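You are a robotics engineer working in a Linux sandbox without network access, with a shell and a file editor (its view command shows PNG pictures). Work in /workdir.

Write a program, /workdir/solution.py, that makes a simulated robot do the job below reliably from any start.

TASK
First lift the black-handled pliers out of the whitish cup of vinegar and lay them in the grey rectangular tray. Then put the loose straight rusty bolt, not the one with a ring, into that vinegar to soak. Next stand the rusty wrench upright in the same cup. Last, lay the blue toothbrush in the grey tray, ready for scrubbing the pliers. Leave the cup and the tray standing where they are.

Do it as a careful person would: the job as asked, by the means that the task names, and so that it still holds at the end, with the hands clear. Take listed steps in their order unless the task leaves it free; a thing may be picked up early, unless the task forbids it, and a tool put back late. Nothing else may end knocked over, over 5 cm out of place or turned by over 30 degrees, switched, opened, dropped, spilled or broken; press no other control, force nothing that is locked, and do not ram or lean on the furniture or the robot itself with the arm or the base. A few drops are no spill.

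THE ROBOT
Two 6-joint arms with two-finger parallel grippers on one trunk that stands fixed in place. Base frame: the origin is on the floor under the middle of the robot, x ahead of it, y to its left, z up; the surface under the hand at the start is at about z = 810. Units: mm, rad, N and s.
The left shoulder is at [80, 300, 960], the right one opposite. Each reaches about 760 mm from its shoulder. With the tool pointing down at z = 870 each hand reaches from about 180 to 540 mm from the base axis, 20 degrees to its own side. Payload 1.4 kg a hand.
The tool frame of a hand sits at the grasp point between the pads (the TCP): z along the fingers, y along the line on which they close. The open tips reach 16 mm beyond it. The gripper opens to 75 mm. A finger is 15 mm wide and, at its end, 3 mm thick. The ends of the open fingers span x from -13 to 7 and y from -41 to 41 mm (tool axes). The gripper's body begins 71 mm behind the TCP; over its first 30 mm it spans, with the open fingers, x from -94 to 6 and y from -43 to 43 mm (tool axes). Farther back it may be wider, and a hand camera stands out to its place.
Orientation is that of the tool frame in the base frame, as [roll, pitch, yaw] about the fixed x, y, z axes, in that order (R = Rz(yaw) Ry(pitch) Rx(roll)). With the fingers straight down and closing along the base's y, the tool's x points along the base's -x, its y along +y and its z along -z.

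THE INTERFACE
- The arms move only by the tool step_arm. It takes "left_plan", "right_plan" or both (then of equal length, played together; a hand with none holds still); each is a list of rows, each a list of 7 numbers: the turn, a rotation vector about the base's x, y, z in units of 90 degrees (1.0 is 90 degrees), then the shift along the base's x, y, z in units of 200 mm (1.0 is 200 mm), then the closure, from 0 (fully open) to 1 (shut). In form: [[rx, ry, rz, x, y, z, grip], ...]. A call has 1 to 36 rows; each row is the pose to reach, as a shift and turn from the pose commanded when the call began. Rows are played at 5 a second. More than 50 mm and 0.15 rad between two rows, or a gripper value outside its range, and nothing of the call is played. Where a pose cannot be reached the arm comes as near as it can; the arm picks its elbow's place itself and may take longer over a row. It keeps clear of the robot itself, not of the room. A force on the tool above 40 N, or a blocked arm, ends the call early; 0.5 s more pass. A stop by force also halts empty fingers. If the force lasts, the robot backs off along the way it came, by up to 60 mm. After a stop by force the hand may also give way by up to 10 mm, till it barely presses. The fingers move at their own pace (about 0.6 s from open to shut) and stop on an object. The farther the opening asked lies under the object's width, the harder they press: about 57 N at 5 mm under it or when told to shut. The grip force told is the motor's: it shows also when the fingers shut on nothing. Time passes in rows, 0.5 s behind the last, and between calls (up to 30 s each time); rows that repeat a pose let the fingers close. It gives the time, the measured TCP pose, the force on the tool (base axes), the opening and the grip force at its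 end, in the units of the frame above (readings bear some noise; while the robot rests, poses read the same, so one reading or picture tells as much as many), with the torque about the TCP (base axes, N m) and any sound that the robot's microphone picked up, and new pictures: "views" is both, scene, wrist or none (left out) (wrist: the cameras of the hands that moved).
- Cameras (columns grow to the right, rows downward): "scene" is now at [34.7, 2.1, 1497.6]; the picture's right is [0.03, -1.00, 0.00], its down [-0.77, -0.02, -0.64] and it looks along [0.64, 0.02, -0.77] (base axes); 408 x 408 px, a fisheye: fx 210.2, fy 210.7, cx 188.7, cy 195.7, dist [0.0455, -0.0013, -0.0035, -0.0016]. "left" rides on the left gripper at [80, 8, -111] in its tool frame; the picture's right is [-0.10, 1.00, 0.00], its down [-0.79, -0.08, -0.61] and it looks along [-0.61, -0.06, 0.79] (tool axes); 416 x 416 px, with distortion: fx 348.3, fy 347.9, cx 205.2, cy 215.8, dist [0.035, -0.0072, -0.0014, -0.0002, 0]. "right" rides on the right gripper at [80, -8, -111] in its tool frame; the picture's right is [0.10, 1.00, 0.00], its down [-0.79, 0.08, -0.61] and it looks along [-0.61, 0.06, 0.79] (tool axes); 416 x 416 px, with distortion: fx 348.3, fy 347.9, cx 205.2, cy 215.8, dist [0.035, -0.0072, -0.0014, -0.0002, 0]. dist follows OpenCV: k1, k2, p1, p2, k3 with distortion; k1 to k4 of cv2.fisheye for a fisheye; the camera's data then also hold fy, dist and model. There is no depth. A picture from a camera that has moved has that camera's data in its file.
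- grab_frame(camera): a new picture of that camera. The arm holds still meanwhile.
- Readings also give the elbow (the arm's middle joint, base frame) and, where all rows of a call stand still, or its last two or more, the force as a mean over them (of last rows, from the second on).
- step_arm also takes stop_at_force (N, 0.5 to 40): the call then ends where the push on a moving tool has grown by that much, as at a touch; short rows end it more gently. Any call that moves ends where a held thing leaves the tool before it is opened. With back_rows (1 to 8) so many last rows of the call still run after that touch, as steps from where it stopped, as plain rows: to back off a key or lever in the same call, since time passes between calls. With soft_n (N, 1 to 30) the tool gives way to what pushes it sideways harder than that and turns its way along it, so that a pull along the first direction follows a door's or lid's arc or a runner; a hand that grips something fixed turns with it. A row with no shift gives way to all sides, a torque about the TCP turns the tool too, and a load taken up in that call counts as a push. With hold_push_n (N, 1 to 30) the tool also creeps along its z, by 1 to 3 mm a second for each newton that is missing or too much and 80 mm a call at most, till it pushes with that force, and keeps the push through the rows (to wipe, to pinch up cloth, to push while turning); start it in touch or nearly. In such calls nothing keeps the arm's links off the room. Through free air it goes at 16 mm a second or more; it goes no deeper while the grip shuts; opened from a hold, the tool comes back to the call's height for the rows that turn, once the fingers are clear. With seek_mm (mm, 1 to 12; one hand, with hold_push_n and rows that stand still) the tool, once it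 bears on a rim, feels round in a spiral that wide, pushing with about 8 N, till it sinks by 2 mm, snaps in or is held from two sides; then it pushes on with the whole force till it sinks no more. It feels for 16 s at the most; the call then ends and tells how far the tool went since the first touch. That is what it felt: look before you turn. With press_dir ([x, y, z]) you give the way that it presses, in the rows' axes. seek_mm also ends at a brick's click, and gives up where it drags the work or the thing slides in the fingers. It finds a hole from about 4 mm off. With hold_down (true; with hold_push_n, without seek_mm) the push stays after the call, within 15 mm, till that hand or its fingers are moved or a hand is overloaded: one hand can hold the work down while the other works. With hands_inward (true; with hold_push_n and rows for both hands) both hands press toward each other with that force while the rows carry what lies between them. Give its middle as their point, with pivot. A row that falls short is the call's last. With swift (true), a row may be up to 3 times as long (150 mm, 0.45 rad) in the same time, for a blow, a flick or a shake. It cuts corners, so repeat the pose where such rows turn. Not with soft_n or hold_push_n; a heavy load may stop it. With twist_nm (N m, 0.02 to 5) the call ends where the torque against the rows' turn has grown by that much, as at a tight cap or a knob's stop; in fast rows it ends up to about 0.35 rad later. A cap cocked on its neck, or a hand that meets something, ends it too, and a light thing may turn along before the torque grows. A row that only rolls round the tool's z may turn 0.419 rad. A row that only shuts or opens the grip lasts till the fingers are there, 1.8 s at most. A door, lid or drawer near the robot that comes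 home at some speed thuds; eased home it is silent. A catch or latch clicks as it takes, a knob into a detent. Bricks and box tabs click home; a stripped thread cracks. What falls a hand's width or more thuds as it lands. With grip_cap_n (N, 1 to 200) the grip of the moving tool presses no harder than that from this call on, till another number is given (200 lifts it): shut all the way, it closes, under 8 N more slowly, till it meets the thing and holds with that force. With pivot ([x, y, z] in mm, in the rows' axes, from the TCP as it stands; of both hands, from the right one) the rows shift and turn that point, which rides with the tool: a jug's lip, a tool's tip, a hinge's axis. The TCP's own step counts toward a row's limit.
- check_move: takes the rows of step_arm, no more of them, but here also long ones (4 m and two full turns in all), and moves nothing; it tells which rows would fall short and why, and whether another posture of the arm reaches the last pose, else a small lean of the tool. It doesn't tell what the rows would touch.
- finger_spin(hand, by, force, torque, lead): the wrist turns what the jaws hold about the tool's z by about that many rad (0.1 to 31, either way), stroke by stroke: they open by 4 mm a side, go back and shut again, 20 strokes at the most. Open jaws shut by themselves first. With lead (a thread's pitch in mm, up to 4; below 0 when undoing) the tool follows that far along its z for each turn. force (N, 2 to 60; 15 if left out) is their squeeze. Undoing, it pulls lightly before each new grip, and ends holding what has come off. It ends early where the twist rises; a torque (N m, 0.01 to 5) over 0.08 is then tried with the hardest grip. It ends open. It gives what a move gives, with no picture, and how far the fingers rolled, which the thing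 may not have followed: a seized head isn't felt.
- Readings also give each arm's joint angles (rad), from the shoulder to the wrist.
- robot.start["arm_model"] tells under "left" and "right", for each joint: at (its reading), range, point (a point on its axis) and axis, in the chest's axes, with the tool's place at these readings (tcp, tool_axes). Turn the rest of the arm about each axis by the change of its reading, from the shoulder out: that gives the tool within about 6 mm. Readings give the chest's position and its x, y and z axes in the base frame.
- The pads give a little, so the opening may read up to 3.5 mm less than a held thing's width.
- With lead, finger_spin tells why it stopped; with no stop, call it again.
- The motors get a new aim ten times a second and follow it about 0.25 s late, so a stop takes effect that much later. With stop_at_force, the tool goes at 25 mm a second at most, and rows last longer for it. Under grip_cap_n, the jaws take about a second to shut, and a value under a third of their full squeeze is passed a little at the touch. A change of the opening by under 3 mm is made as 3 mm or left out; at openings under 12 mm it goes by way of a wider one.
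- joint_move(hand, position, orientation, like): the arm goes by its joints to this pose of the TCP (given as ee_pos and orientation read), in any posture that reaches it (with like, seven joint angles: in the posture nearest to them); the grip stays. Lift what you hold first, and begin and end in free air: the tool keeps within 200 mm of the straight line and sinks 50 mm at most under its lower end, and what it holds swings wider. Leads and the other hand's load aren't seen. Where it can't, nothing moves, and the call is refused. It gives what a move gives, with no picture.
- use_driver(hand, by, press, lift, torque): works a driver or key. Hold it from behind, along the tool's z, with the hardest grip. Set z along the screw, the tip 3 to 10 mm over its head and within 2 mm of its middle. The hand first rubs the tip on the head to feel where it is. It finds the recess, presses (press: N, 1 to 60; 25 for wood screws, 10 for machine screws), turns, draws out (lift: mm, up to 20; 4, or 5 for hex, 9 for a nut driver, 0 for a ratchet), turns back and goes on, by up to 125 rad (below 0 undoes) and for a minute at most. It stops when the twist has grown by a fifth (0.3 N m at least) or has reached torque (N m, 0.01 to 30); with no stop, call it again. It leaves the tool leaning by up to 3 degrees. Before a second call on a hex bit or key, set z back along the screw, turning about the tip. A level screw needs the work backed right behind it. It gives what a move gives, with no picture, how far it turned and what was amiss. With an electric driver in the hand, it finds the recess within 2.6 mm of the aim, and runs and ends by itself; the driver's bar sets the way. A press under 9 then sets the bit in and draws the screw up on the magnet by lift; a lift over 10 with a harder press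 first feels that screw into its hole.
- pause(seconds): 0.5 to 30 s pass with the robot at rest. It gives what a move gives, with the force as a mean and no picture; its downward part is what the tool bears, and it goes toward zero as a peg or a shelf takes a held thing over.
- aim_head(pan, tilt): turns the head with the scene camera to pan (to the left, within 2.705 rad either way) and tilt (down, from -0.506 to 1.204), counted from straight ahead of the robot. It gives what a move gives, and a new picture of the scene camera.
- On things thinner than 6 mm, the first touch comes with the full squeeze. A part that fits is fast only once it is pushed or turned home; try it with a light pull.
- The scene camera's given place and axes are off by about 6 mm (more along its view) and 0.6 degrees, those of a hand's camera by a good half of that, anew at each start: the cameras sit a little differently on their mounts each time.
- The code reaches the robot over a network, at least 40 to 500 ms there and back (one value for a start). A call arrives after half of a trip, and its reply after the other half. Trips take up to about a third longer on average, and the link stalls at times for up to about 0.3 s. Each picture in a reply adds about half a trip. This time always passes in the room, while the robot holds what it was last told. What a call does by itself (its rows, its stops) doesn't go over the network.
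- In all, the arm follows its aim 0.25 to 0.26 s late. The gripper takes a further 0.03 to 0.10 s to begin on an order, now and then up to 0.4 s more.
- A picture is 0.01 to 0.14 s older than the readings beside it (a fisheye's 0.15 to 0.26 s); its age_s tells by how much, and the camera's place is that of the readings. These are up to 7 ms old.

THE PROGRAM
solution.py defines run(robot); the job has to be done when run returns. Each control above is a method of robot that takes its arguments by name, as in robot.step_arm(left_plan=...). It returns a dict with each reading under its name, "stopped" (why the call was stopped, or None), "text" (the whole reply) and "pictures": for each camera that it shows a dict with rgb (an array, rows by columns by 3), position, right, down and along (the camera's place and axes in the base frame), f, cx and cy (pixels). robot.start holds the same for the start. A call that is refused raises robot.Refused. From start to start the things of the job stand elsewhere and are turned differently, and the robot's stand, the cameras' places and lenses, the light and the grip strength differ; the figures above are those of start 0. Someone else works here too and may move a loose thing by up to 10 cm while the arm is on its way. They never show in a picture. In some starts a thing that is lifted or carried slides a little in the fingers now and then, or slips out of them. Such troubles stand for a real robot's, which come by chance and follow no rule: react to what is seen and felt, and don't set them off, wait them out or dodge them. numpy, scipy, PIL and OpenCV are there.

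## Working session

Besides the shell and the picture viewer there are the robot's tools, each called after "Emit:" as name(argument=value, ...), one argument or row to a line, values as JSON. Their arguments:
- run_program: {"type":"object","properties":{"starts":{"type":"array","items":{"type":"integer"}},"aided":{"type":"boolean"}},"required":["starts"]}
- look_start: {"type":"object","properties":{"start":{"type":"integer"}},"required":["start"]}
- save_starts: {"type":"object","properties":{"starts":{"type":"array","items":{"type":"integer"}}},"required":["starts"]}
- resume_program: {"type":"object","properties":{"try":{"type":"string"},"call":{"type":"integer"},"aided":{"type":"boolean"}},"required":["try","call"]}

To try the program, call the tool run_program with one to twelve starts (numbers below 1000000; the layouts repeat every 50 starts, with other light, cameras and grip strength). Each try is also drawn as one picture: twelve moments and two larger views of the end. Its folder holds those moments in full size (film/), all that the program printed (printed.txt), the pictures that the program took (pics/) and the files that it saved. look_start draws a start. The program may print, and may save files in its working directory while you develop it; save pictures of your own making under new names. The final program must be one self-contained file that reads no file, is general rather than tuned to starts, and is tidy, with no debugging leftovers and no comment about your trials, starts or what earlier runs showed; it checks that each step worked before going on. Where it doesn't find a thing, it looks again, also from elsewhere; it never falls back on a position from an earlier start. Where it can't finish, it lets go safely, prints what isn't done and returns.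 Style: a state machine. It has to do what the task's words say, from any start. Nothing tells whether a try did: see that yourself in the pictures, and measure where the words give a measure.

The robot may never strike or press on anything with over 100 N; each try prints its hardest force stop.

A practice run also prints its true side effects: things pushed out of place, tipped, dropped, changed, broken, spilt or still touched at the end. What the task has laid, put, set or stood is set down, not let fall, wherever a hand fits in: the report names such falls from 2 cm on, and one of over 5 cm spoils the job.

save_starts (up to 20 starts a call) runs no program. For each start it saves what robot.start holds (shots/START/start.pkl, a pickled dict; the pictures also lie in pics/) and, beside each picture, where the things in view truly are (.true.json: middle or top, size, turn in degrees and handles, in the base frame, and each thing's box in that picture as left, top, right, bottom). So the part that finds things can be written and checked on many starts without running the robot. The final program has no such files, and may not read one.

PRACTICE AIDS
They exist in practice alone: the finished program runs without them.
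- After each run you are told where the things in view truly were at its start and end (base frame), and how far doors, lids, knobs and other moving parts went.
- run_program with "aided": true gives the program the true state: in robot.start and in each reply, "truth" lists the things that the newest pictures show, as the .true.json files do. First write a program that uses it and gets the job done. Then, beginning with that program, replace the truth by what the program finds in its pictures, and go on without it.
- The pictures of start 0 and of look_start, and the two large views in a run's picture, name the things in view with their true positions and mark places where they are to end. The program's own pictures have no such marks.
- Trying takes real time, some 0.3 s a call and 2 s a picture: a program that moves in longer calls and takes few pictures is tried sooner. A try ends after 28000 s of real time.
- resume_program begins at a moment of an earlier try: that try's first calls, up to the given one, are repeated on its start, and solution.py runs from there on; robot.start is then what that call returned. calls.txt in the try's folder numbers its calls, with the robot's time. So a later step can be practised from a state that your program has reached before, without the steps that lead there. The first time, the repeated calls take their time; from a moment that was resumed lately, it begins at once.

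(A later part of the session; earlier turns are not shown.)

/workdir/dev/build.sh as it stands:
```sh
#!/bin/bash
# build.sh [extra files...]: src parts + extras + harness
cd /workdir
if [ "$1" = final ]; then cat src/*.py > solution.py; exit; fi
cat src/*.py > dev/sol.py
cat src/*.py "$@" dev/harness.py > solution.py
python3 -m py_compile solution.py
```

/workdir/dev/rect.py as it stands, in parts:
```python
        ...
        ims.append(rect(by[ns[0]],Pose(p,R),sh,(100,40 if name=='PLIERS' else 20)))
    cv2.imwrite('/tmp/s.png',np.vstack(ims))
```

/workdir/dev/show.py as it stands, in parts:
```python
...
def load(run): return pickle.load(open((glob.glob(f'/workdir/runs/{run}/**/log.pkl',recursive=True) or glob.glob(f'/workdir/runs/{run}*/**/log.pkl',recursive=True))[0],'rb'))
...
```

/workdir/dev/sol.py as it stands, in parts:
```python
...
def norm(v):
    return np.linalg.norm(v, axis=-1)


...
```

```bash
cd /workdir; cat src/10_geometry.py src/20_camera.py src/40_calibration.py
```

```text
import itertools
import math
from contextlib import suppress
from dataclasses import dataclass
from enum import Enum, auto

import cv2
import numpy as np
from scipy.ndimage import maximum_filter
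from scipy.optimize import least_squares
from scipy.spatial.distance import cdist
from scipy.spatial.transform import Rotation


# ---------------------------------------------------------------- geometry
# Lengths are mm and angles rad. Most functions take stacks of arguments.

DEG = math.pi / 180
TABLE = 810.0
TABLE_LOW, TABLE_HIGH = np.array([280.0, -600.0]), np.array([850.0, 560.0])   # the part within reach
SIDES = ("left", "right")
EY, EZ = np.eye(3)[1:]
RANDOM = np.random.default_rng(0)


class Trouble(Exception):
    """A step did not work out; the state machine decides what follows."""


def norm(v):
    return np.linalg.norm(v, axis=-1)


def unit(v):
    return v / np.maximum(norm(v), 1e-9)[..., None]


def wrap(angle, period=2 * math.pi):
    return (angle + period / 2) % period - period / 2


def vec(x, y, z):
    return np.stack(np.broadcast_arrays(x, y, z), -1).astype(float)


def heading(angle):
    return vec(np.cos(angle), np.sin(angle), 0.0)


def about(axis, angle):
    """Rotation matrices about coordinate axis 0, 1 or 2."""
    i, j = (axis + 1) % 3, (axis + 2) % 3
    R = np.zeros(np.shape(angle) + (3, 3))
    R[..., axis, axis] = 1
    R[..., i, i] = R[..., j, j] = np.cos(angle)
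    R[..., j, i] = np.sin(angle)
    R[..., i, j] = -np.sin(angle)
    return R


def turn(rotvec):
    rotvec = np.array(rotvec, float)
    return Rotation.from_rotvec(rotvec.reshape(-1, 3)).as_matrix().reshape(rotvec.shape + (3,))


def turn_of(R):
    return Rotation.from_matrix(R.reshape(-1, 3, 3)).as_rotvec().reshape(R.shape[:-1])


def flipped(R):
    return np.swapaxes(R, -1, -2)


def apply(R, v):
    return (R @ np.asarray(v, float)[..., None])[..., 0]


def grid(*axes):
    """Every combination of the given values, as one flat array per axis."""
    return [a.ravel() for a in np.meshgrid(*[np.asarray(a, float) for a in axes], indexing="ij")]


def minimise(cost, bounds, size=160, rounds=10):
    """Evolves random parameters within bounds. Returns the least cost and its parameters."""
    low, high = np.array(bounds, float).T
    trials = RANDOM.uniform(low, high, (4 * size, len(low)))
    costs = cost(*trials.T)
    for _ in range(rounds):
        best = np.argsort(costs)[:size // 8]
        a, b, c = trials[RANDOM.choice(best, (3, size))]
        new = np.clip(a + 0.6 * (b - c) + RANDOM.normal(0, 0.015, a.shape) * (high - low), low, high)
        trials, costs = np.vstack([trials[best], new]), np.r_[costs[best], cost(*new.T)]
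    return costs.min(), trials[costs.argmin()]


@dataclass
class Pose:
    """A frame, or a stack of frames: its origin p and its axes, the columns of R."""
    p: np.ndarray
    R: np.ndarray

    def __post_init__(self):
        shape = np.broadcast_shapes(np.shape(self.p)[:-1], self.R.shape[:-2])
        self.p = np.broadcast_to(np.asarray(self.p, float), shape + (3,))
        self.R = np.broadcast_to(self.R, shape + (3, 3))

    def __matmul__(self, other):
        return Pose(self.p + apply(self.R, other.p), self.R @ other.R)

    def __getitem__(self, index):
        return Pose(self.p[index], self.R[index])

    def inverse(self):
        return Pose(-apply(flipped(self.R), self.p), flipped(self.R))

    def shifted(self, by):
        return Pose(self.p + by, self.R)

    def carry(self, points):
        """Points (n, 3) given in this frame, as (..., n, 3) in the outer one."""
        return self.p[..., None, :] + points @ flipped(self.R)

    def towards(self, other, share):
        share = np.asarray(share, float)[..., None]
        swing = turn_of(other.R @ flipped(self.R))
        return Pose(self.p + (other.p - self.p) * share, turn(swing * share) @ self.R)

    @property
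    def yaw(self):
        return np.arctan2(self.R[..., 1, 0], self.R[..., 0, 0])


def lying(x, y, yaw, z=TABLE):
    return Pose(vec(x, y, z), about(2, yaw))


def backed(tool, distance):
    return tool.shifted(apply(tool.R, vec(0, 0, -distance)))


def raised(pose, height):
    return pose.shifted(vec(0, 0, height))


def tool_axes(azimuth, tilt, roll=0.0):
    """Fingers tilted from straight down towards the azimuth, then rolled."""
    return about(2, azimuth) @ about(1, math.pi - np.asarray(tilt)) @ about(2, roll)


# -------------------------------------------------------------- kinematics
# The joints are: swivel, shoulder, elbow, wrist pitch, wrist yaw, roll. The trunk limits the swivel.

FOOT = {"left": vec(60, 300, 960), "right": vec(60, -300, 960)}
SHOULDER, UPPER_ARM, FOREARM, ELBOW_SET, WRIST = 20.0, 264.0, 252.2, 0.2404, 73.1
WRIST_TO_TCP = vec(44.0, 0, 167.3)
JOINT_LOW = np.array([-1.32, -1.45, ELBOW_SET + 0.2, -1.49, -1.49, -2.02])
JOINT_HIGH = np.array([1.32, 2.0, 2.95, 1.49, 1.49, 2.02])


def chain(side, q):
    """The tool pose, and the places of shoulder, elbow, wrist pitch and wrist centre."""
    swivel = about(2, q[..., 0])
    bend = q[..., 1] + q[..., 2]
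    pitch = swivel @ about(1, bend + q[..., 3])
    shoulder = FOOT[side] + SHOULDER * swivel[..., 0]
    elbow = shoulder + UPPER_ARM * (swivel @ about(1, q[..., 1]))[..., 2]
    wrist = elbow + FOREARM * (swivel @ about(1, bend - ELBOW_SET))[..., 2]
    centre = wrist + WRIST * pitch[..., 2]
    R = pitch @ about(0, q[..., 4]) @ about(2, q[..., 5])
    return Pose(centre + R @ WRIST_TO_TCP, R), np.stack([shoulder, elbow, wrist, centre], -2)


def forward(side, q):
    return chain(side, q)[0]


def inverse(side, pose):
    """The joints for a tool pose. One out of reach comes back with an overstretched elbow."""
    centre = pose.p - pose.R @ WRIST_TO_TCP - FOOT[side]
    swivel = np.arctan2(centre[..., 1], centre[..., 0])
    M = about(2, -swivel) @ pose.R
    pitch = np.arctan2(M[..., 0, 2], M[..., 2, 2]) % (2 * math.pi)
    out = norm(centre[..., :2]) - SHOULDER - WRIST * np.sin(pitch)
    up = centre[..., 2] - WRIST * np.cos(pitch)
    cosine = (out ** 2 + up ** 2 - UPPER_ARM ** 2 - FOREARM ** 2) / (2 * UPPER_ARM * FOREARM)
    bend = np.arccos(np.clip(cosine, -1, 1))
    shoulder = np.arctan2(out, up) - np.arctan2(FOREARM * np.sin(bend),
                                                UPPER_ARM + FOREARM * np.cos(bend))
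    beyond = np.maximum(cosine - 1, 0)
    return np.stack([swivel, shoulder, bend + ELBOW_SET - beyond, pitch - shoulder - bend - ELBOW_SET,
                     -np.arcsin(np.clip(M[..., 1, 2], -1, 1)),
                     np.arctan2(M[..., 1, 0], M[..., 1, 1])], -1)


def bearing(side, point):
    """The direction in which an arm reaches for a point."""
    d = point - FOOT[side]
    return np.arctan2(d[..., 1], d[..., 0])


# ----------------------------------------------------------------- cameras

def sample(image, uv):
    """Bilinear samples of a float image at pixels (..., 2); 0 outside it."""
    flat = np.asarray(uv, np.float32).reshape(-1, 2)
    padded = np.zeros((len(flat) // 1024 + 1, 1024, 2), np.float32)
    padded.reshape(-1, 2)[:len(flat)] = flat
    values = cv2.remap(image, padded, None, cv2.INTER_LINEAR)
    return values.reshape((-1,) + image.shape[2:])[:len(flat)].reshape(uv.shape[:-1] + image.shape[2:])


def blur(image, sigma):
    return cv2.GaussianBlur(image, (0, 0), sigma)


class View:
    """A hand camera's picture, with its lens and its pose (x right, y down, z along)."""

    def __init__(self, name, picture):
        self.name = name
        self.rgb = np.asarray(picture["rgb"], np.float32)
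        self.focal = np.array([picture["f"], picture.get("fy", picture["f"])])
        self.centre = np.array([picture["cx"], picture["cy"]])
        self.dist = np.zeros(5)
        given = picture.get("dist", ())
        self.dist[:len(given)] = given
        axes = np.array([picture["right"], picture["down"], picture["along"]], float).T
        self.told = self.pose = Pose(picture["position"], turn(turn_of(axes)))
        self.motors = self.trail = None
        self.free = np.ones(self.rgb.shape[:2], np.float32)
        self.blurred = {}

    def tones(self, softness):
        """The logarithm of the picture, blurred to the given softness."""
        if softness not in self.blurred:
            self.blurred[softness] = blur(np.log(self.rgb + 8), 0.7 * softness)
        return self.blurred[softness]

    def pixels(self, local):
        xy, k = local[..., :2] / np.maximum(local[..., 2:], 1e-3), self.dist
        r2 = np.minimum((xy ** 2).sum(-1, keepdims=True), 2.0)
        bent = xy * (1 + r2 * (k[0] + r2 * (k[1] + r2 * k[4])))
        slant = k[[3, 2]]
        bent += 2 * np.clip(xy @ slant, -0.01, 0.01)[..., None] * xy + r2 * slant
        return bent * self.focal + self.centre

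    def project(self, points):
        return self.pixels((points - self.pose.p) @ self.pose.R)

    def local_rays(self, uv):
        K = np.array([[self.focal[0], 0, self.centre[0]], [0, self.focal[1], self.centre[1]], [0, 0, 1]])
        xy = cv2.undistortPoints(np.asarray(uv, float).reshape(-1, 1, 2), K, self.dist)
        return unit(vec(xy[:, 0, 0], xy[:, 0, 1], 1.0))

    def sees(self, points):
        """Whether points fall into the part of the picture that the gripper leaves free."""
        return sample(self.free, self.project(points)) > 0.99


class Chart:
    """A level rectangle as a raster, with x down the rows and y along them."""

    def __init__(self, low, high, step, z=TABLE):
        self.low, self.step = np.array(low[:2], float), step
        x, y = (np.arange(low[i], high[i], step) for i in (0, 1))
        self.points = vec(x[:, None], y[None, :], z)

    def place(self, column, row):
        return vec(self.low[0] + row * self.step, self.low[1] + column * self.step, self.points[0, 0, 2])


def hit_table(origin, rays):
    return origin + rays * ((TABLE - origin[..., 2]) / rays[..., 2])[..., None]


# ------------------------------------------------------------- calibration
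# The joints read up to some degrees off, and arms and cameras sit a little off their mounts.
# All this is fitted so that the grain of the table lands in the same place from every view.

EXPECTED_ERROR = np.r_[np.array([0.3, 1.2, 0.8, 3, 3, 4]) * DEG,    # joints
                       3, 3, 4, np.full(3, 0.35 * DEG),             # camera
                       6, 4, 4, np.array([0.5, 0.8, 0.01]) * DEG]   # arm


def nudge(six):
    return Pose(six[:3], turn(six[3:]))


def finger_tips(views, tool):
    """Where a hand's camera sees its two open fingertips, which stay dark in every picture."""
    grey = np.sort([view.rgb.mean(-1) for view in views], 0)[-2]
    tips = []
    for expected in views[0].project(tool.carry(FINGER_APEX * [[1, 1, 1], [1, -1, 1]])):
        corner = expected.astype(int) - 36
        patch = cv2.resize(grey[corner[1]:, corner[0]:][:80, :72], None, fx=4, fy=4)
        dark = patch < np.percentile(patch, [4, 75]).mean()
        _, labels, stats, _ = cv2.connectedComponentsWithStats(dark.astype(np.uint8))
        rows, columns = np.nonzero(labels == 1 + stats[1:, cv2.CC_STAT_AREA].argmax())
        apex = columns[rows < rows.min() + 12].mean(), rows.min()
        tips.append(corner + (np.array(apex) - 1.5) / 4)
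    return np.array(tips)


def grain_features(view, step):
    """Distinctive spots of the table top: their places, their rays and what they look like."""
    chart = Chart((240, -720), (1000, 720), step)
    reach = norm(chart.points - view.pose.p)
    height = view.pose.p[2] - TABLE
    usable = view.sees(chart.points) & (reach < 2.3 * height) & (reach < 2.2 * step * view.focal[0])
    if usable.sum() < 2000:
        return None
    chart = Chart(chart.points[usable].min(0), chart.points[usable].max(0) + step / 2, step)
    left, top, width, height = cv2.boundingRect(usable.astype(np.uint8))
    usable = usable[top:top + height, left:left + width]
    grey = sample(view.rgb.mean(-1), view.project(chart.points))
    weight = usable.astype(np.float32)
    shade = blur(grey * weight, 25) / np.maximum(blur(weight, 25), 1e-3)
    flat = np.where(usable, np.clip(128 + 260 * (grey / np.maximum(shade, 1) - 1), 0, 255), 128)
    inner = cv2.erode(usable.astype(np.uint8), np.ones((9, 9), np.uint8))
    spots, looks = cv2.SIFT_create(2500, contrastThreshold=0.012).detectAndCompute(flat.astype(np.uint8), inner)
    if len(spots) < 20:
        return None
    places = chart.place(*np.array([spot.pt for spot in spots]).T - 0.25)
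    return places, unit((places - view.pose.p) @ view.pose.R), looks


def shared_rays(first, second, within):
    """The rays of the spots that two views have in common."""
    (places_a, rays_a, looks_a), (places_b, rays_b, looks_b) = first, second
    gap = (looks_a ** 2).sum(1)[:, None] + (looks_b ** 2).sum(1) - 2 * looks_a @ looks_b.T
    gap[cdist(places_a, places_b) > within] = 1e9
    best, runner_up = np.partition(gap, 1, axis=1)[:, :2].T
    a = np.flatnonzero((best < 0.55 * runner_up) & (best < 300 ** 2))
    b = gap.argmin(1)[a]
    if len(a) < 12:
        return None
    _, agree = cv2.findHomography(places_a[a, :2], places_b[b, :2], cv2.RANSAC, 1.5)
    keep = np.flatnonzero(agree) if agree is not None else []
    if len(keep) < 10:
        return None
    keep = keep[::len(keep) // 60 + 1]
    return rays_a[a[keep]], rays_b[b[keep]]


def calibrate_arms(rig, views):
    """Fits both arms to their sweep pictures. Returns the typical mismatch left, in mm."""
    features = [grain_features(view, 1.0) for view in views]
    pairs = [(i, j, shared_rays(features[i], features[j], 70))
             for i, j in itertools.combinations(range(len(views)), 2) if features[i] and features[j]]
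    pairs = [(i, j, rays) for i, j, rays in pairs if rays]
    for side in SIDES:
        if sum(side in (views[i].name, views[j].name) for i, j, _ in pairs) < 6:
            raise Trouble(f"the {side} camera sees too little of the table")
    index = np.hstack([np.repeat([[i], [j]], len(rays[0]), 1) for i, j, rays in pairs])
    local = np.hstack([rays for _, _, rays in pairs])
    tip_rays = {}
    for side, arm in rig.arms.items():
        own = [view for view in views if view.name == side]
        tip_rays[side] = own[0].local_rays(finger_tips(own, own[0].pose @ arm.mount.inverse()))

    def adopt(x):
        for arm, errors in zip(rig.arms.values(), x.reshape(2, -1) * EXPECTED_ERROR):
            foot = Pose(FOOT[arm.side], np.eye(3))
            arm.offset, arm.mount = errors[:6], arm.told_mount @ nudge(errors[6:12])
            arm.base = foot @ nudge(errors[12:]) @ foot.inverse()

    def mismatch():
        cameras = [rig.arms[view.name].camera_pose(view.motors, view.trail) for view in views]
        cameras = Pose(np.array([c.p for c in cameras]), np.array([c.R for c in cameras]))[index]
        spots = hit_table(cameras.p, apply(cameras.R, local))
        return (spots[0] - spots[1])[:, :2]

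    def residuals(x):
        adopt(x)
        gaps = mismatch()
        parts = [x, 0.5 * (gaps / (1 + (gaps ** 2).sum(1, keepdims=True)) ** 0.25).ravel()]
        for side, arm in rig.arms.items():
            seen = unit(arm.mount.inverse().carry(FINGER_APEX * [[1, 1, 1], [1, -1, 1]]))
            parts.append((seen - tip_rays[side]).ravel() / 0.0012)
        return np.concatenate(parts)

    adopt(least_squares(residuals, np.zeros(2 * len(EXPECTED_ERROR)), max_nfev=20).x)
    for view in views:
        view.pose = rig.arms[view.name].camera_pose(view.motors, view.trail)
    return np.median(norm(mismatch()))
```

```bash
cd /workdir; dev/build.sh final; python3 -m py_compile solution.py && wc -l solution.py; grep -n "truth\|open(\|pickle\|dbg" solution.py; cp solution.py dev/final_v1.py; md5sum solution.py
```

```text
1946 solution.py
576470bb7dec94e4750201129c08a257  solution.py
```

Emit:
run_program(
  starts=[35,36,37,38,39],
  aided=false,
)

```text
start 35: the program ran to its end; ended at 470 s after 169 calls; force stops 0; side effects: none; picture: runs/029_start35/film.png
truly, at the start (base frame, mm): long-nose pliers middle [641.0, 18.0, 889.0], turned -155.0 degrees; soaking tray middle [673.0, -275.0, 832.0], turned -86.0 degrees; coach bolt middle [464.0, -176.0, 822.0], turned 6.0 degrees; fish print cup middle [630.0, 24.0, 877.0], turned -90.0 degrees; old wrench middle [544.0, 184.0, 814.0], turned 156.0 degrees; blue toothbrush middle [484.0, -422.0, 818.0], turned 33.0 degrees; eye bolt middle [670.0, 314.0, 814.0], turned -60.0 degrees; green toothbrush middle [640.0, -550.0, 818.0], turned -70.0 degrees; pliers handle middle [632.0, 42.0, 893.0], turned to -0.0 degrees (shut 0.0, open 42.0)
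truly, at the end (base frame, mm): long-nose pliers middle [674.0, -255.0, 819.0], turned 98.0 degrees; soaking tray middle [671.0, -275.0, 832.0], turned -86.0 degrees; fish print cup middle [630.0, 24.0, 877.0], turned -90.0 degrees; old wrench middle [644.0, 19.0, 891.0], turned -172.0 degrees; soak cup top [630.0, 24.0, 814.0], turned -90.0 degrees; blue toothbrush middle [649.0, -258.0, 822.0], turned -97.0 degrees; green toothbrush middle [640.0, -550.0, 818.0], turned -70.0 degrees
truly, parts that move: pliers handle turns from 0 (shut) to 42 (open) degrees: -0 at the start, -0 to -0 on the way, -0 at the end; dial turns from 0 (shut) to 355 (open) degrees: 0 at the start, 0 to 0 on the way, 0 at the end
Done: the pliers into the tray.
Done: the bolt into the cup.
Done: the wrench into the cup.
Done: the toothbrush into the tray.

start 36: the program ran to its end; ended at 445 s after 158 calls; force stops 0; side effects: none; picture: runs/029_start36/film.png
truly, at the start (base frame, mm): long-nose pliers middle [473.0, 54.0, 889.0], turned -155.0 degrees; soaking tray middle [540.0, -182.0, 832.0], turned -90.0 degrees; coach bolt middle [340.0, -94.0, 822.0], turned -32.0 degrees; fish print cup middle [462.0, 60.0, 877.0], turned -90.0 degrees; old wrench middle [327.0, 120.0, 814.0], turned -93.0 degrees; blue toothbrush middle [399.0, -401.0, 818.0], turned -166.0 degrees; eye bolt middle [502.0, 350.0, 814.0], turned -60.0 degrees; hinge middle [515.0, 476.0, 813.0], turned -15.0 degrees; pliers handle middle [464.0, 78.0, 893.0], turned to -0.0 degrees (shut 0.0, open 42.0); rinse cup middle [692.0, -250.0, 877.0], turned -60.0 degrees; plain cup middle [682.0, 400.0, 877.0], turned -90.0 degrees
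truly, at the end (base frame, mm): long-nose pliers middle [568.0, -184.0, 819.0], turned -86.0 degrees; soaking tray middle [537.0, -182.0, 832.0], turned -91.0 degrees; fish print cup middle [462.0, 60.0, 877.0], turned -90.0 degrees; old wrench middle [474.0, 31.0, 899.0], turned 127.0 degrees; blue toothbrush middle [519.0, -189.0, 822.0], turned 99.0 degrees; hinge middle [515.0, 476.0, 813.0], turned -15.0 degrees; eye bolt middle [502.0, 350.0, 814.0], turned -60.0 degrees; green toothbrush middle [590.0, -600.0, 818.0], turned -70.0 degrees
truly, parts that move: pliers handle turns from 0 (shut) to 42 (open) degrees: -0 at the start, -0 to -0 on the way, -0 at the end; dial turns from 0 (shut) to 355 (open) degrees: 0 at the start, 0 to 0 on the way, 0 at the end
Done: the pliers into the tray.
Done: the bolt into the cup.
Done: the wrench into the cup.
Done: the toothbrush into the tray.

start 37: the program ran to its end; ended at 588 s after 219 calls; force stops 0; side effects: none; picture: runs/029_start37/film.png
truly, at the start (base frame, mm): long-nose pliers middle [654.0, 54.0, 889.0], turned -155.0 degrees; soaking tray middle [670.0, -251.0, 832.0], turned 87.0 degrees; coach bolt middle [615.0, -67.0, 822.0], turned 33.0 degrees; fish print cup middle [643.0, 60.0, 877.0], turned -90.0 degrees; old wrench middle [331.0, 138.0, 814.0], turned 136.0 degrees; blue toothbrush middle [383.0, -392.0, 818.0], turned -18.0 degrees; eye bolt middle [683.0, 350.0, 814.0], turned -60.0 degrees; pliers handle middle [645.0, 78.0, 893.0], turned to -0.0 degrees (shut 0.0, open 42.0)
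truly, at the end (base frame, mm): long-nose pliers middle [675.0, -270.0, 819.0], turned 84.0 degrees; soaking tray middle [668.0, -250.0, 832.0], turned 86.0 degrees; fish print cup middle [642.0, 58.0, 877.0], turned -90.0 degrees; old wrench middle [626.0, 32.0, 898.0], turned 62.0 degrees; soak cup top [642.0, 58.0, 814.0], turned -90.0 degrees; blue toothbrush middle [654.0, -238.0, 822.0], turned -110.0 degrees; green toothbrush middle [590.0, -600.0, 818.0], turned -70.0 degrees
truly, parts that move: pliers handle turns from 0 (shut) to 42 (open) degrees: -0 at the start, -0 to -0 on the way, -0 at the end
Done: the pliers into the tray.
Trouble in PICK: the right arm stopped in row 7 (right hand): the held thing left the tool; the commanded pose is now the measured one.
Done: the bolt into the cup.
Done: the wrench into the cup.
Trouble in CARRY: the right arm stopped in row 13 (right hand): the held thing left the tool; the commanded pose is now the measured one.
Trouble in INSPECT: the toothbrush in the fingers cannot be seen.
Done: the toothbrush into the tray.

start 38: the program ran to its end; ended at 482 s after 181 calls; force stops 0; side effects: none; picture: runs/029_start38/film.png
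truly, at the start (base frame, mm): long-nose pliers middle [622.0, 154.0, 889.0], turned -155.0 degrees; soaking tray middle [674.0, -170.0, 832.0], turned -80.0 degrees; coach bolt middle [477.0, 57.0, 822.0], turned 116.0 degrees; fish print cup middle [611.0, 160.0, 877.0], turned -90.0 degrees; old wrench middle [438.0, 378.0, 814.0], turned 20.0 degrees; blue toothbrush middle [452.0, -334.0, 818.0], turned 73.0 degrees; pliers handle middle [613.0, 178.0, 893.0], turned to -0.0 degrees (shut 0.0, open 42.0); green toothbrush middle [590.0, -500.0, 818.0], turned -70.0 degrees
truly, at the end (base frame, mm): long-nose pliers middle [685.0, -184.0, 819.0], turned 105.0 degrees; soaking tray middle [673.0, -170.0, 832.0], turned -80.0 degrees; fish print cup middle [611.0, 161.0, 877.0], turned -90.0 degrees; old wrench middle [587.0, 183.0, 899.0], turned 155.0 degrees; blue toothbrush middle [666.0, -179.0, 822.0], turned -92.0 degrees; green toothbrush middle [590.0, -500.0, 818.0], turned -70.0 degrees
truly, parts that move: pliers handle turns from 0 (shut) to 42 (open) degrees: -0 at the start, -0 to -0 on the way, -0 at the end
Done: the pliers into the tray.
Done: the bolt into the cup.
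Done: the wrench into the cup.
Done: the toothbrush into the tray.

start 39: the program ran to its end; ended at 557 s after 199 calls; force stops 0; side effects: none; picture: runs/029_start39/film.png
truly, at the start (base frame, mm): long-nose pliers middle [591.0, 64.0, 889.0], turned -155.0 degrees; soaking tray middle [615.0, -144.0, 832.0], turned -118.0 degrees; coach bolt middle [359.0, -158.0, 822.0], turned 71.0 degrees; fish print cup middle [580.0, 70.0, 877.0], turned -90.0 degrees; old wrench middle [360.0, 91.0, 814.0], turned 32.0 degrees; blue toothbrush middle [363.0, -371.0, 818.0], turned -161.0 degrees; eye bolt middle [620.0, 360.0, 814.0], turned -60.0 degrees; pliers handle middle [582.0, 88.0, 893.0], turned to -0.0 degrees (shut 0.0, open 42.0); green toothbrush middle [590.0, -550.0, 818.0], turned -70.0 degrees; dry leaf scrap middle [727.0, 225.0, 811.0], turned -90.0 degrees; rinse cup middle [810.0, -240.0, 877.0], turned -60.0 degrees; plain cup middle [800.0, 410.0, 877.0], turned -90.0 degrees
truly, at the end (base frame, mm): long-nose pliers middle [632.0, -178.0, 819.0], turned -119.0 degrees; soaking tray middle [613.0, -143.0, 832.0], turned -119.0 degrees; fish print cup middle [579.0, 70.0, 877.0], turned -90.0 degrees; old wrench middle [548.0, 78.0, 899.0], turned -25.0 degrees; soak cup top [579.0, 70.0, 814.0], turned -90.0 degrees; blue toothbrush middle [587.0, -145.0, 822.0], turned -103.0 degrees; green toothbrush middle [590.0, -550.0, 818.0], turned -70.0 degrees; hinge middle [633.0, 486.0, 813.0], turned -15.0 degrees
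truly, parts that move: pliers handle turns from 0 (shut) to 42 (open) degrees: -0 at the start, -0 to -0 on the way, -0 at the end; dial turns from 0 (shut) to 355 (open) degrees: 0 at the start, 0 to 0 on the way, 0 at the end
Done: the pliers into the tray.
Done: the bolt into the cup.
Done: the wrench into the cup.
Trouble in SEEK: the tray's rim cannot be seen.
Done: the toothbrush into the tray.
```

```bash
cd /workdir; ls runs/029_start35/pics | tail -4; cat runs/029_start35/pics/$(ls runs/029_start35/pics | grep json | tail -1); cat > dev/verify.py <<'E'
# verify.py RUN:cupx,cupy,trayx,trayy ... -> /tmp/s.png : last steep views into the cup and last view of the tray
import sys,glob,json,cv2,numpy as np
rows=[]
for a in sys.argv[1:]:
    run,xy=a.split(':'); cx,cy,tx,ty=map(float,xy.split(','))
    P=[]
    for f in sorted(glob.glob(f'/workdir/runs/{run}/pics/*.json')):
        if 'scene' in f or 'true' in f: continue
        P.append((f[:-5]+'.png',json.load(open(f))))
    def crops(c,mm,steep):
        out=[]
        for f,j in P:
            d=np.array(c)-j['position']; l=np.array([d@j['right'],d@j['down'],d@j['along']])
            if l[2]<50: continue
            u=l[:2]/l[2]*j['f']+[j['cx'],j['cy']]
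            if 90<u[0]<330 and 40<u[1]<230 and -d[2]/np.linalg.norm(d)>steep and np.linalg.norm(d)<480:
                S=220; s=S/2/(mm*j['f']/l[2]); im=cv2.warpAffine(cv2.imread(f),np.array([[s,0,S/2-s*u[0]],[0,s,S/2-s*u[1]]]),(S,S),flags=cv2.INTER_CUBIC)
                cv2.putText(im,run.split('_')[1]+' '+f.split('/')[-1][:-4],(2,11),0,.4,(0,0,255),1); out.append(im)
        return out
    c=crops((cx,cy,910),70,0.8)[-4:]; t=crops((tx,ty,825),150,0.6)[-1:]
    z=[np.zeros((220,220,3),np.uint8)]
    rows.append(np.hstack(z*(4-len(c))+c+(t or z)))
cv2.imwrite('/tmp/s.png',np.vstack(rows))
E
python3 dev/verify.py 029_start35:630,24,671,-275 029_start36:462,60,537,-182 029_start37:642,58,668,-250 029_start38:611,161,673,-170 029_start39:579,70,613,-143
```

```text
192_left.json
192_left.png
203_right.json
203_right.png
{"position": [469.5, -251.5, 1149.0], "right": [-0.832, -0.3008, -0.4662], "down": [-0.3718, 0.926, 0.0661], "along": [0.4118, 0.2284, -0.8823], "f": 348.3, "cx": 205.2, "cy": 215.8, "fy": 347.9, "dist": [0.035, -0.0072, -0.0014, -0.0002, 0], "model": "radial", "age_s": 0.021}
```

View /tmp/s.png

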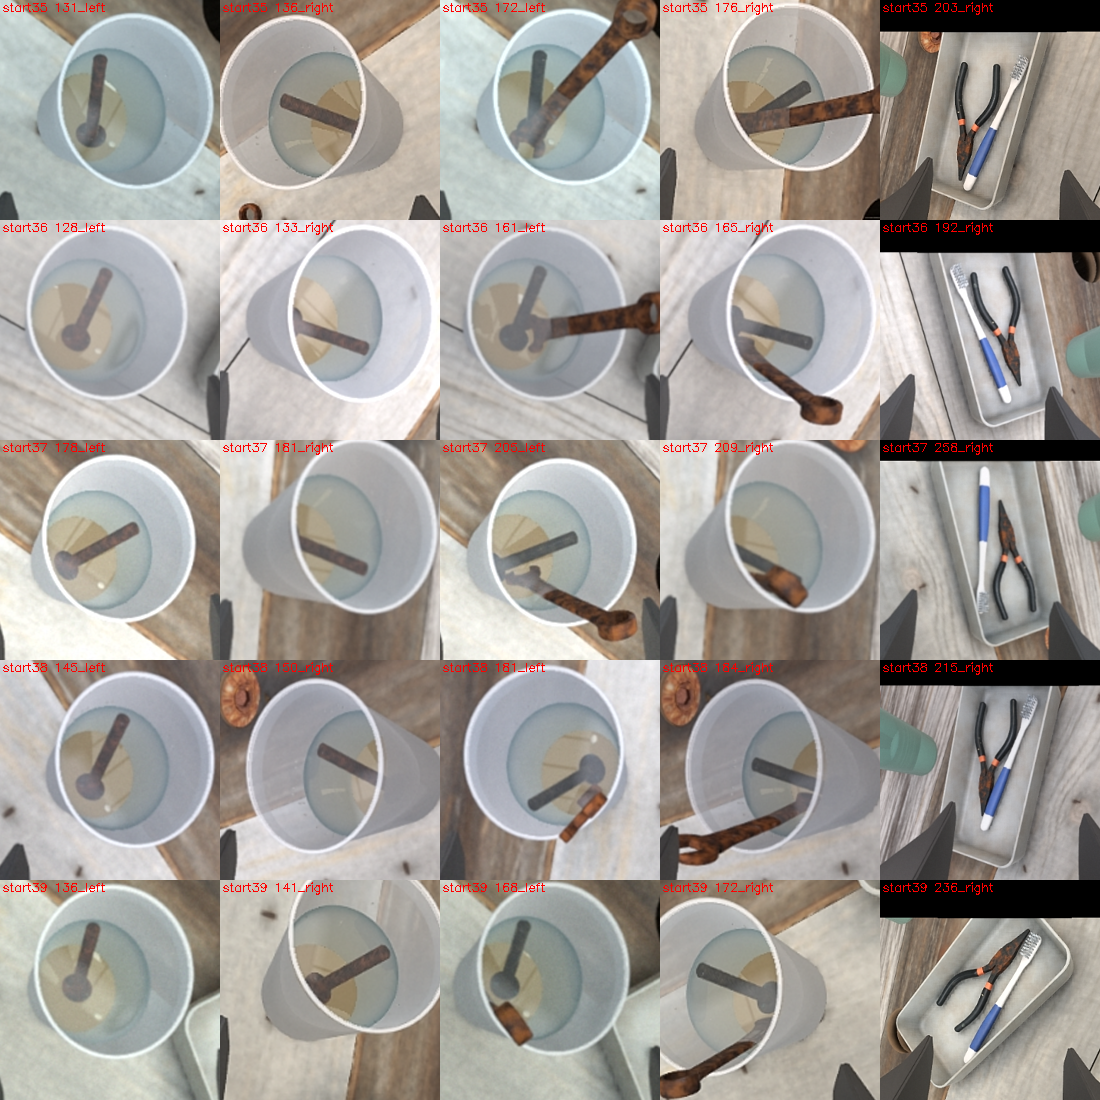

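Emit:
run_program(
  starts=[40,41,42,43,44],
  aided=false,
)

```text
start 40: the program ran to its end; ended at 494 s after 192 calls; force stops 0; side effects: none; picture: runs/030_start40/film.png
truly, at the start (base frame, mm): long-nose pliers middle [591.0, 205.0, 889.0], turned -155.0 degrees; soaking tray middle [619.0, 6.0, 832.0], turned -116.0 degrees; coach bolt middle [405.0, 37.0, 822.0], turned -165.0 degrees; fish print cup middle [580.0, 211.0, 877.0], turned -90.0 degrees; old wrench middle [500.0, 336.0, 814.0], turned 149.0 degrees; blue toothbrush middle [388.0, -126.0, 818.0], turned -119.0 degrees; green toothbrush middle [590.0, -500.0, 818.0], turned -70.0 degrees; dry leaf scrap middle [727.0, 275.0, 811.0], turned -90.0 degrees
truly, at the end (base frame, mm): long-nose pliers middle [613.0, -16.0, 819.0], turned 67.0 degrees; soaking tray middle [619.0, 6.0, 832.0], turned -117.0 degrees; fish print cup middle [580.0, 211.0, 877.0], turned -90.0 degrees; old wrench middle [588.0, 179.0, 899.0], turned 122.0 degrees; blue toothbrush middle [601.0, 2.0, 822.0], turned -131.0 degrees; green toothbrush middle [590.0, -500.0, 818.0], turned -70.0 degrees
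truly, parts that move: pliers handle turns from 0 (shut) to 42 (open) degrees: -0 at the start, -0 to -0 on the way, -0 at the end
Done: the pliers into the tray.
Done: the bolt into the cup.
Trouble in CARRY: the left arm stopped in row 6 (left hand): the held thing left the tool; the commanded pose is now the measured one.
Done: the wrench into the cup.
Done: the toothbrush into the tray.

start 41: the program ran to its end; ended at 765 s after 279 calls; force stops 0; side effects: none; picture: runs/030_start41/film.png
truly, at the start (base frame, mm): long-nose pliers middle [683.0, 104.0, 889.0], turned -155.0 degrees; soaking tray middle [693.0, -213.0, 832.0], turned 133.0 degrees; coach bolt middle [453.0, -28.0, 822.0], turned -20.0 degrees; fish print cup middle [672.0, 110.0, 877.0], turned -90.0 degrees; old wrench middle [406.0, 186.0, 814.0], turned 9.0 degrees; soak cup top [672.0, 110.0, 814.0], turned -90.0 degrees; blue toothbrush middle [452.0, -284.0, 818.0], turned -51.0 degrees; green toothbrush middle [590.0, -550.0, 818.0], turned -70.0 degrees; pliers handle middle [674.0, 128.0, 893.0], turned to -0.0 degrees (shut 0.0, open 42.0); eye bolt middle [712.0, 400.0, 814.0], turned -60.0 degrees
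truly, at the end (base frame, mm): long-nose pliers middle [696.0, -208.0, 819.0], turned 121.0 degrees; soaking tray middle [693.0, -213.0, 832.0], turned 133.0 degrees; coach bolt middle [391.0, 58.0, 818.0], turned -40.0 degrees; fish print cup middle [672.0, 110.0, 877.0], turned -90.0 degrees; old wrench middle [406.0, 186.0, 814.0], turned 9.0 degrees; soak cup top [672.0, 110.0, 814.0], turned -90.0 degrees; blue toothbrush middle [452.0, -284.0, 818.0], turned -51.0 degrees; green toothbrush middle [590.0, -550.0, 818.0], turned -70.0 degrees
truly, parts that move: pliers handle turns from 0 (shut) to 42 (open) degrees: -0 at the start, -0 to -0 on the way, 0 at the end
Trouble in INSPECT: the tray's rim cannot be seen.
Done: the pliers into the tray.
Trouble in CARRY: the right arm stopped in row 2 (right hand): the arm was blocked; the commanded pose is now the measured one.
Trouble in CARRY: the right arm stopped in row 2 (right hand): the arm was blocked; the commanded pose is now the measured one.
Trouble in LOWER: the right arm stopped in row 5 (right hand): the arm was blocked; the commanded pose is now the measured one.
Trouble in PICK: the fingers closed to 0 mm on the bolt.
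Trouble in LOWER: the right arm stopped in row 2 (right hand): the arm was blocked; the commanded pose is now the measured one.
Trouble in CARRY: the right arm stopped in row 3 (right hand): the arm was blocked; the commanded pose is now the measured one.
Trouble in CARRY: the right arm stopped in row 2 (right hand): the arm was blocked; the commanded pose is now the measured one.
Trouble in LOWER: the right arm stopped in row 6 (right hand): the arm was blocked; the commanded pose is now the measured one.
Trouble in CARRY: the right arm stopped in row 2 (right hand): the arm was blocked; the commanded pose is now the measured one.
Trouble in CARRY: the right arm stopped in row 2 (right hand): the arm was blocked; the commanded pose is now the measured one.
Trouble in CARRY: the right arm stopped in row 3 (right hand): the arm was blocked; the commanded pose is now the measured one.
Not done: the bolt into the cup.
Not done: the wrench into the cup.
Not done: the toothbrush into the tray.

start 42: the program ran to its end; ended at 517 s after 199 calls; force stops 0; side effects: none; picture: runs/030_start42/film.png
truly, at the start (base frame, mm): soaking tray middle [686.0, -199.0, 832.0], turned -86.0 degrees; coach bolt middle [471.0, 76.0, 822.0], turned -170.0 degrees; fish print cup middle [689.0, 160.0, 877.0], turned -90.0 degrees; old wrench middle [484.0, 203.0, 814.0], turned 68.0 degrees; blue toothbrush middle [514.0, -110.0, 818.0], turned 114.0 degrees
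truly, at the end (base frame, mm): long-nose pliers middle [715.0, -215.0, 819.0], turned -91.0 degrees; soaking tray middle [685.0, -199.0, 832.0], turned -85.0 degrees; fish print cup middle [689.0, 160.0, 877.0], turned -90.0 degrees; old wrench middle [710.0, 132.0, 900.0], turned -51.0 degrees; blue toothbrush middle [674.0, -213.0, 822.0], turned 100.0 degrees; green toothbrush middle [640.0, -500.0, 818.0], turned -70.0 degrees
truly, parts that move: pliers handle turns from 0 (shut) to 42 (open) degrees: -0 at the start, -0 to -0 on the way, 0 at the end
Done: the pliers into the tray.
Done: the bolt into the cup.
Done: the wrench into the cup.
Done: the toothbrush into the tray.

start 43: the program ran to its end; ended at 502 s after 164 calls; force stops 0; side effects: none; picture: runs/030_start43/film.png
truly, at the start (base frame, mm): long-nose pliers middle [533.0, 54.0, 889.0], turned -155.0 degrees; soaking tray middle [541.0, -168.0, 832.0], turned 42.0 degrees; coach bolt middle [354.0, -171.0, 822.0], turned -80.0 degrees; fish print cup middle [522.0, 60.0, 877.0], turned -90.0 degrees; old wrench middle [432.0, 236.0, 814.0], turned 155.0 degrees; blue toothbrush middle [485.0, -407.0, 818.0], turned -51.0 degrees; eye bolt middle [562.0, 350.0, 814.0], turned -60.0 degrees; hinge middle [575.0, 476.0, 813.0], turned -15.0 degrees; pliers handle middle [524.0, 78.0, 893.0], turned to -0.0 degrees (shut 0.0, open 42.0); plain cup middle [742.0, 400.0, 877.0], turned -90.0 degrees; rinse cup middle [752.0, -250.0, 877.0], turned -60.0 degrees; kitchen timer middle [772.0, 540.0, 827.0], turned -70.0 degrees
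truly, at the end (base frame, mm): long-nose pliers middle [528.0, -184.0, 819.0], turned 37.0 degrees; soaking tray middle [541.0, -168.0, 832.0], turned 42.0 degrees; fish print cup middle [522.0, 61.0, 877.0], turned -89.0 degrees; old wrench middle [550.0, 46.0, 899.0], turned 153.0 degrees; blue toothbrush middle [548.0, -156.0, 822.0], turned 19.0 degrees; hinge middle [575.0, 476.0, 813.0], turned -15.0 degrees; eye bolt middle [562.0, 350.0, 814.0], turned -60.0 degrees; green toothbrush middle [640.0, -600.0, 818.0], turned -70.0 degrees
truly, parts that move: pliers handle turns from 0 (shut) to 42 (open) degrees: -0 at the start, -0 to -0 on the way, -0 at the end; dial turns from 0 (shut) to 355 (open) degrees: 0 at the start, 0 to 0 on the way, 0 at the end
Done: the pliers into the tray.
Done: the bolt into the cup.
Done: the wrench into the cup.
Done: the toothbrush into the tray.

start 44: the program ran to its end; ended at 458 s after 162 calls; force stops 0; side effects: none; picture: runs/030_start44/film.png
truly, at the start (base frame, mm): long-nose pliers middle [610.0, 54.0, 889.0], turned -155.0 degrees; soaking tray middle [685.0, -152.0, 832.0], turned 92.0 degrees; coach bolt middle [365.0, -174.0, 822.0], turned -137.0 degrees; fish print cup middle [599.0, 60.0, 877.0], turned -90.0 degrees; old wrench middle [409.0, 88.0, 814.0], turned 93.0 degrees; blue toothbrush middle [574.0, -346.0, 818.0], turned 33.0 degrees; eye bolt middle [639.0, 350.0, 814.0], turned -60.0 degrees; pliers handle middle [601.0, 78.0, 893.0], turned to -0.0 degrees (shut 0.0, open 42.0); plain cup middle [819.0, 400.0, 877.0], turned -90.0 degrees; rinse cup middle [829.0, -250.0, 877.0], turned -60.0 degrees
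truly, at the end (base frame, mm): long-nose pliers middle [713.0, -174.0, 819.0], turned -94.0 degrees; soaking tray middle [685.0, -152.0, 832.0], turned 92.0 degrees; fish print cup middle [599.0, 60.0, 877.0], turned -90.0 degrees; old wrench middle [594.0, 50.0, 890.0], turned 57.0 degrees; blue toothbrush middle [691.0, -167.0, 833.0], turned 71.0 degrees; green toothbrush middle [640.0, -600.0, 818.0], turned -70.0 degrees
truly, parts that move: pliers handle turns from 0 (shut) to 42 (open) degrees: -0 at the start, -0 to -0 on the way, 0 at the end
Done: the pliers into the tray.
Done: the bolt into the cup.
Done: the wrench into the cup.
Done: the toothbrush into the tray.
```

View /workdir/runs/030_start41/film.png

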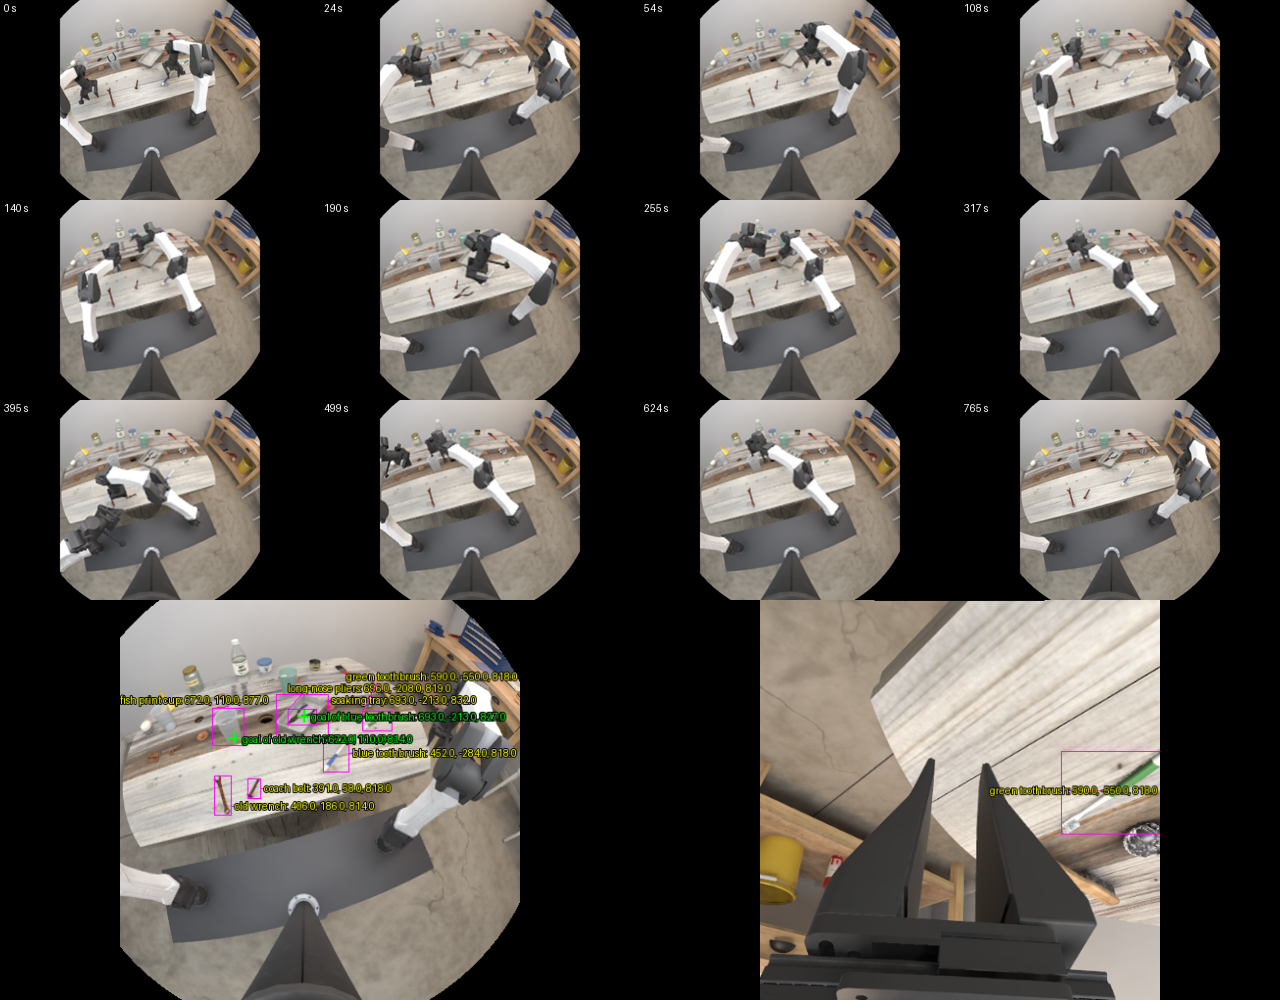

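```bash
cd /workdir/runs/030_start41; ls . film; sed -n 84,135p calls.txt | cut -c1-110 | tr '\n' ';'; ls pics | grep png | tr '\n' ' '
```

```text
.:
calls.txt
film
film.png
pics
printed.txt
solution.py

film:
00_0s.png
01_24s.png
02_54s.png
03_108s.png
04_140s.png
05_190s.png
06_255s.png
07_317s.png
08_395s.png
09_499s.png
10_624s.png
11_765s.png
84 243.8 s step_arm;85 251.9 s step_arm;86 252.2 s grab_frame;87 255.0 s step_arm;88 256.1 s step_arm;89 256.4 s grab_frame;90 259.2 s step_arm;91 260.3 s step_arm;92 260.6 s grab_frame;93 263.6 s step_arm;94 265.6 s step_arm;95 266.7 s step_arm;96 267.9 s step_arm;97 268.8 s step_arm;98 270.6 s step_arm;99 274.7 s step_arm;100 282.1 s step_arm;101 283.9 s step_arm;102 286.4 s step_arm;103 286.7 s grab_frame;104 296.0 s step_arm;105 296.2 s grab_frame;106 298.2 s step_arm;107 300.5 s step_arm;108 301.7 s step_arm;109 302.8 s step_arm;110 304.4 s step_arm;111 306.6 s step_arm;112 308.8 s step_arm;113 315.8 s step_arm;114 316.9 s step_arm;115 322.6 s step_arm;116 322.9 s grab_frame;117 325.6 s step_arm;118 328.5 s step_arm;119 333.8 s step_arm;120 335.2 s step_arm;121 336.3 s step_arm;122 337.5 s step_arm;123 338.7 s step_arm;124 340.3 s step_arm;125 343.1 s step_arm;126 344.8 s step_arm;127 346.0 s step_arm;128 347.1 s step_arm;129 348.3 s step_arm;130 353.8 s step_arm;131 354.1 s grab_frame;132 356.9 s step_arm;133 360.7 s step_arm;134 365.9 s step_arm;135 372.8 s step_arm;000_left.png 000_right.png 000_scene.png 008_left.png 010_left.png 013_left.png 016_left.png 018_left.png 021_left.png 023_left.png 026_left.png 030_right.png 032_right.png 035_right.png 037_right.png 040_right.png 042_right.png 045_right.png 048_right.png 054_right.png 060_right.png 061_left.png 081_right.png 083_right.png 101_left.png 110_left.png 114_left.png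 117_left.png 130_right.png 132_right.png 145_left.png 162_left.png 170_left.png 173_left.png 182_left.png 187_right.png 202_left.png 207_right.png 220_left.png 223_left.png 235_left.png 238_left.png 248_left.png 252_right.png 266_left.png 277_left.png 288_left.png 290_left.png 299_left.png 304_right.png 
```

```bash
cd /workdir; dev/build.sh; echo ok
```

```text
ok
```

Emit:
run_program(
  starts=[41],
  aided=true,
)

```text
start 41: the program ran to its end; ended at 686 s after 235 calls; force stops 0; side effects: none; picture: runs/031_start41/film.png
truly, at the start (base frame, mm): long-nose pliers middle [683.0, 104.0, 889.0], turned -155.0 degrees; soaking tray middle [693.0, -213.0, 832.0], turned 133.0 degrees; coach bolt middle [453.0, -28.0, 822.0], turned -20.0 degrees; fish print cup middle [672.0, 110.0, 877.0], turned -90.0 degrees; old wrench middle [406.0, 186.0, 814.0], turned 9.0 degrees; soak cup top [672.0, 110.0, 814.0], turned -90.0 degrees; blue toothbrush middle [452.0, -284.0, 818.0], turned -51.0 degrees; green toothbrush middle [590.0, -550.0, 818.0], turned -70.0 degrees; pliers handle middle [674.0, 128.0, 893.0], turned to -0.0 degrees (shut 0.0, open 42.0); eye bolt middle [712.0, 400.0, 814.0], turned -60.0 degrees
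truly, at the end (base frame, mm): long-nose pliers middle [702.0, -178.0, 819.0], turned -41.0 degrees; soaking tray middle [693.0, -213.0, 832.0], turned 133.0 degrees; fish print cup middle [672.0, 111.0, 877.0], turned -90.0 degrees; old wrench middle [680.0, 134.0, 896.0], turned 26.0 degrees; soak cup top [672.0, 111.0, 814.0], turned -90.0 degrees; blue toothbrush middle [691.0, -223.0, 822.0], turned -26.0 degrees; green toothbrush middle [590.0, -550.0, 818.0], turned -70.0 degrees
truly, parts that move: pliers handle turns from 0 (shut) to 42 (open) degrees: -0 at the start, -0 to -0 on the way, -0 at the end
Trouble in DRAW: the cup's rim cannot be seen.
Done: the pliers into the tray.
Trouble in PICK: the fingers closed to 0 mm on the bolt.
Trouble in CARRY: the right arm stopped in row 2 (right hand): the arm was blocked; the commanded pose is now the measured one.
Trouble in CARRY: the right arm stopped in row 2 (right hand): the arm was blocked; the commanded pose is now the measured one.
Trouble in CARRY: the right arm stopped in row 2 (right hand): the arm was blocked; the commanded pose is now the measured one.
Trouble in CARRY: the right arm stopped in row 2 (right hand): the arm was blocked; the commanded pose is now the measured one.
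Done: the bolt into the cup.
Done: the wrench into the cup.
Done: the toothbrush into the tray.
```

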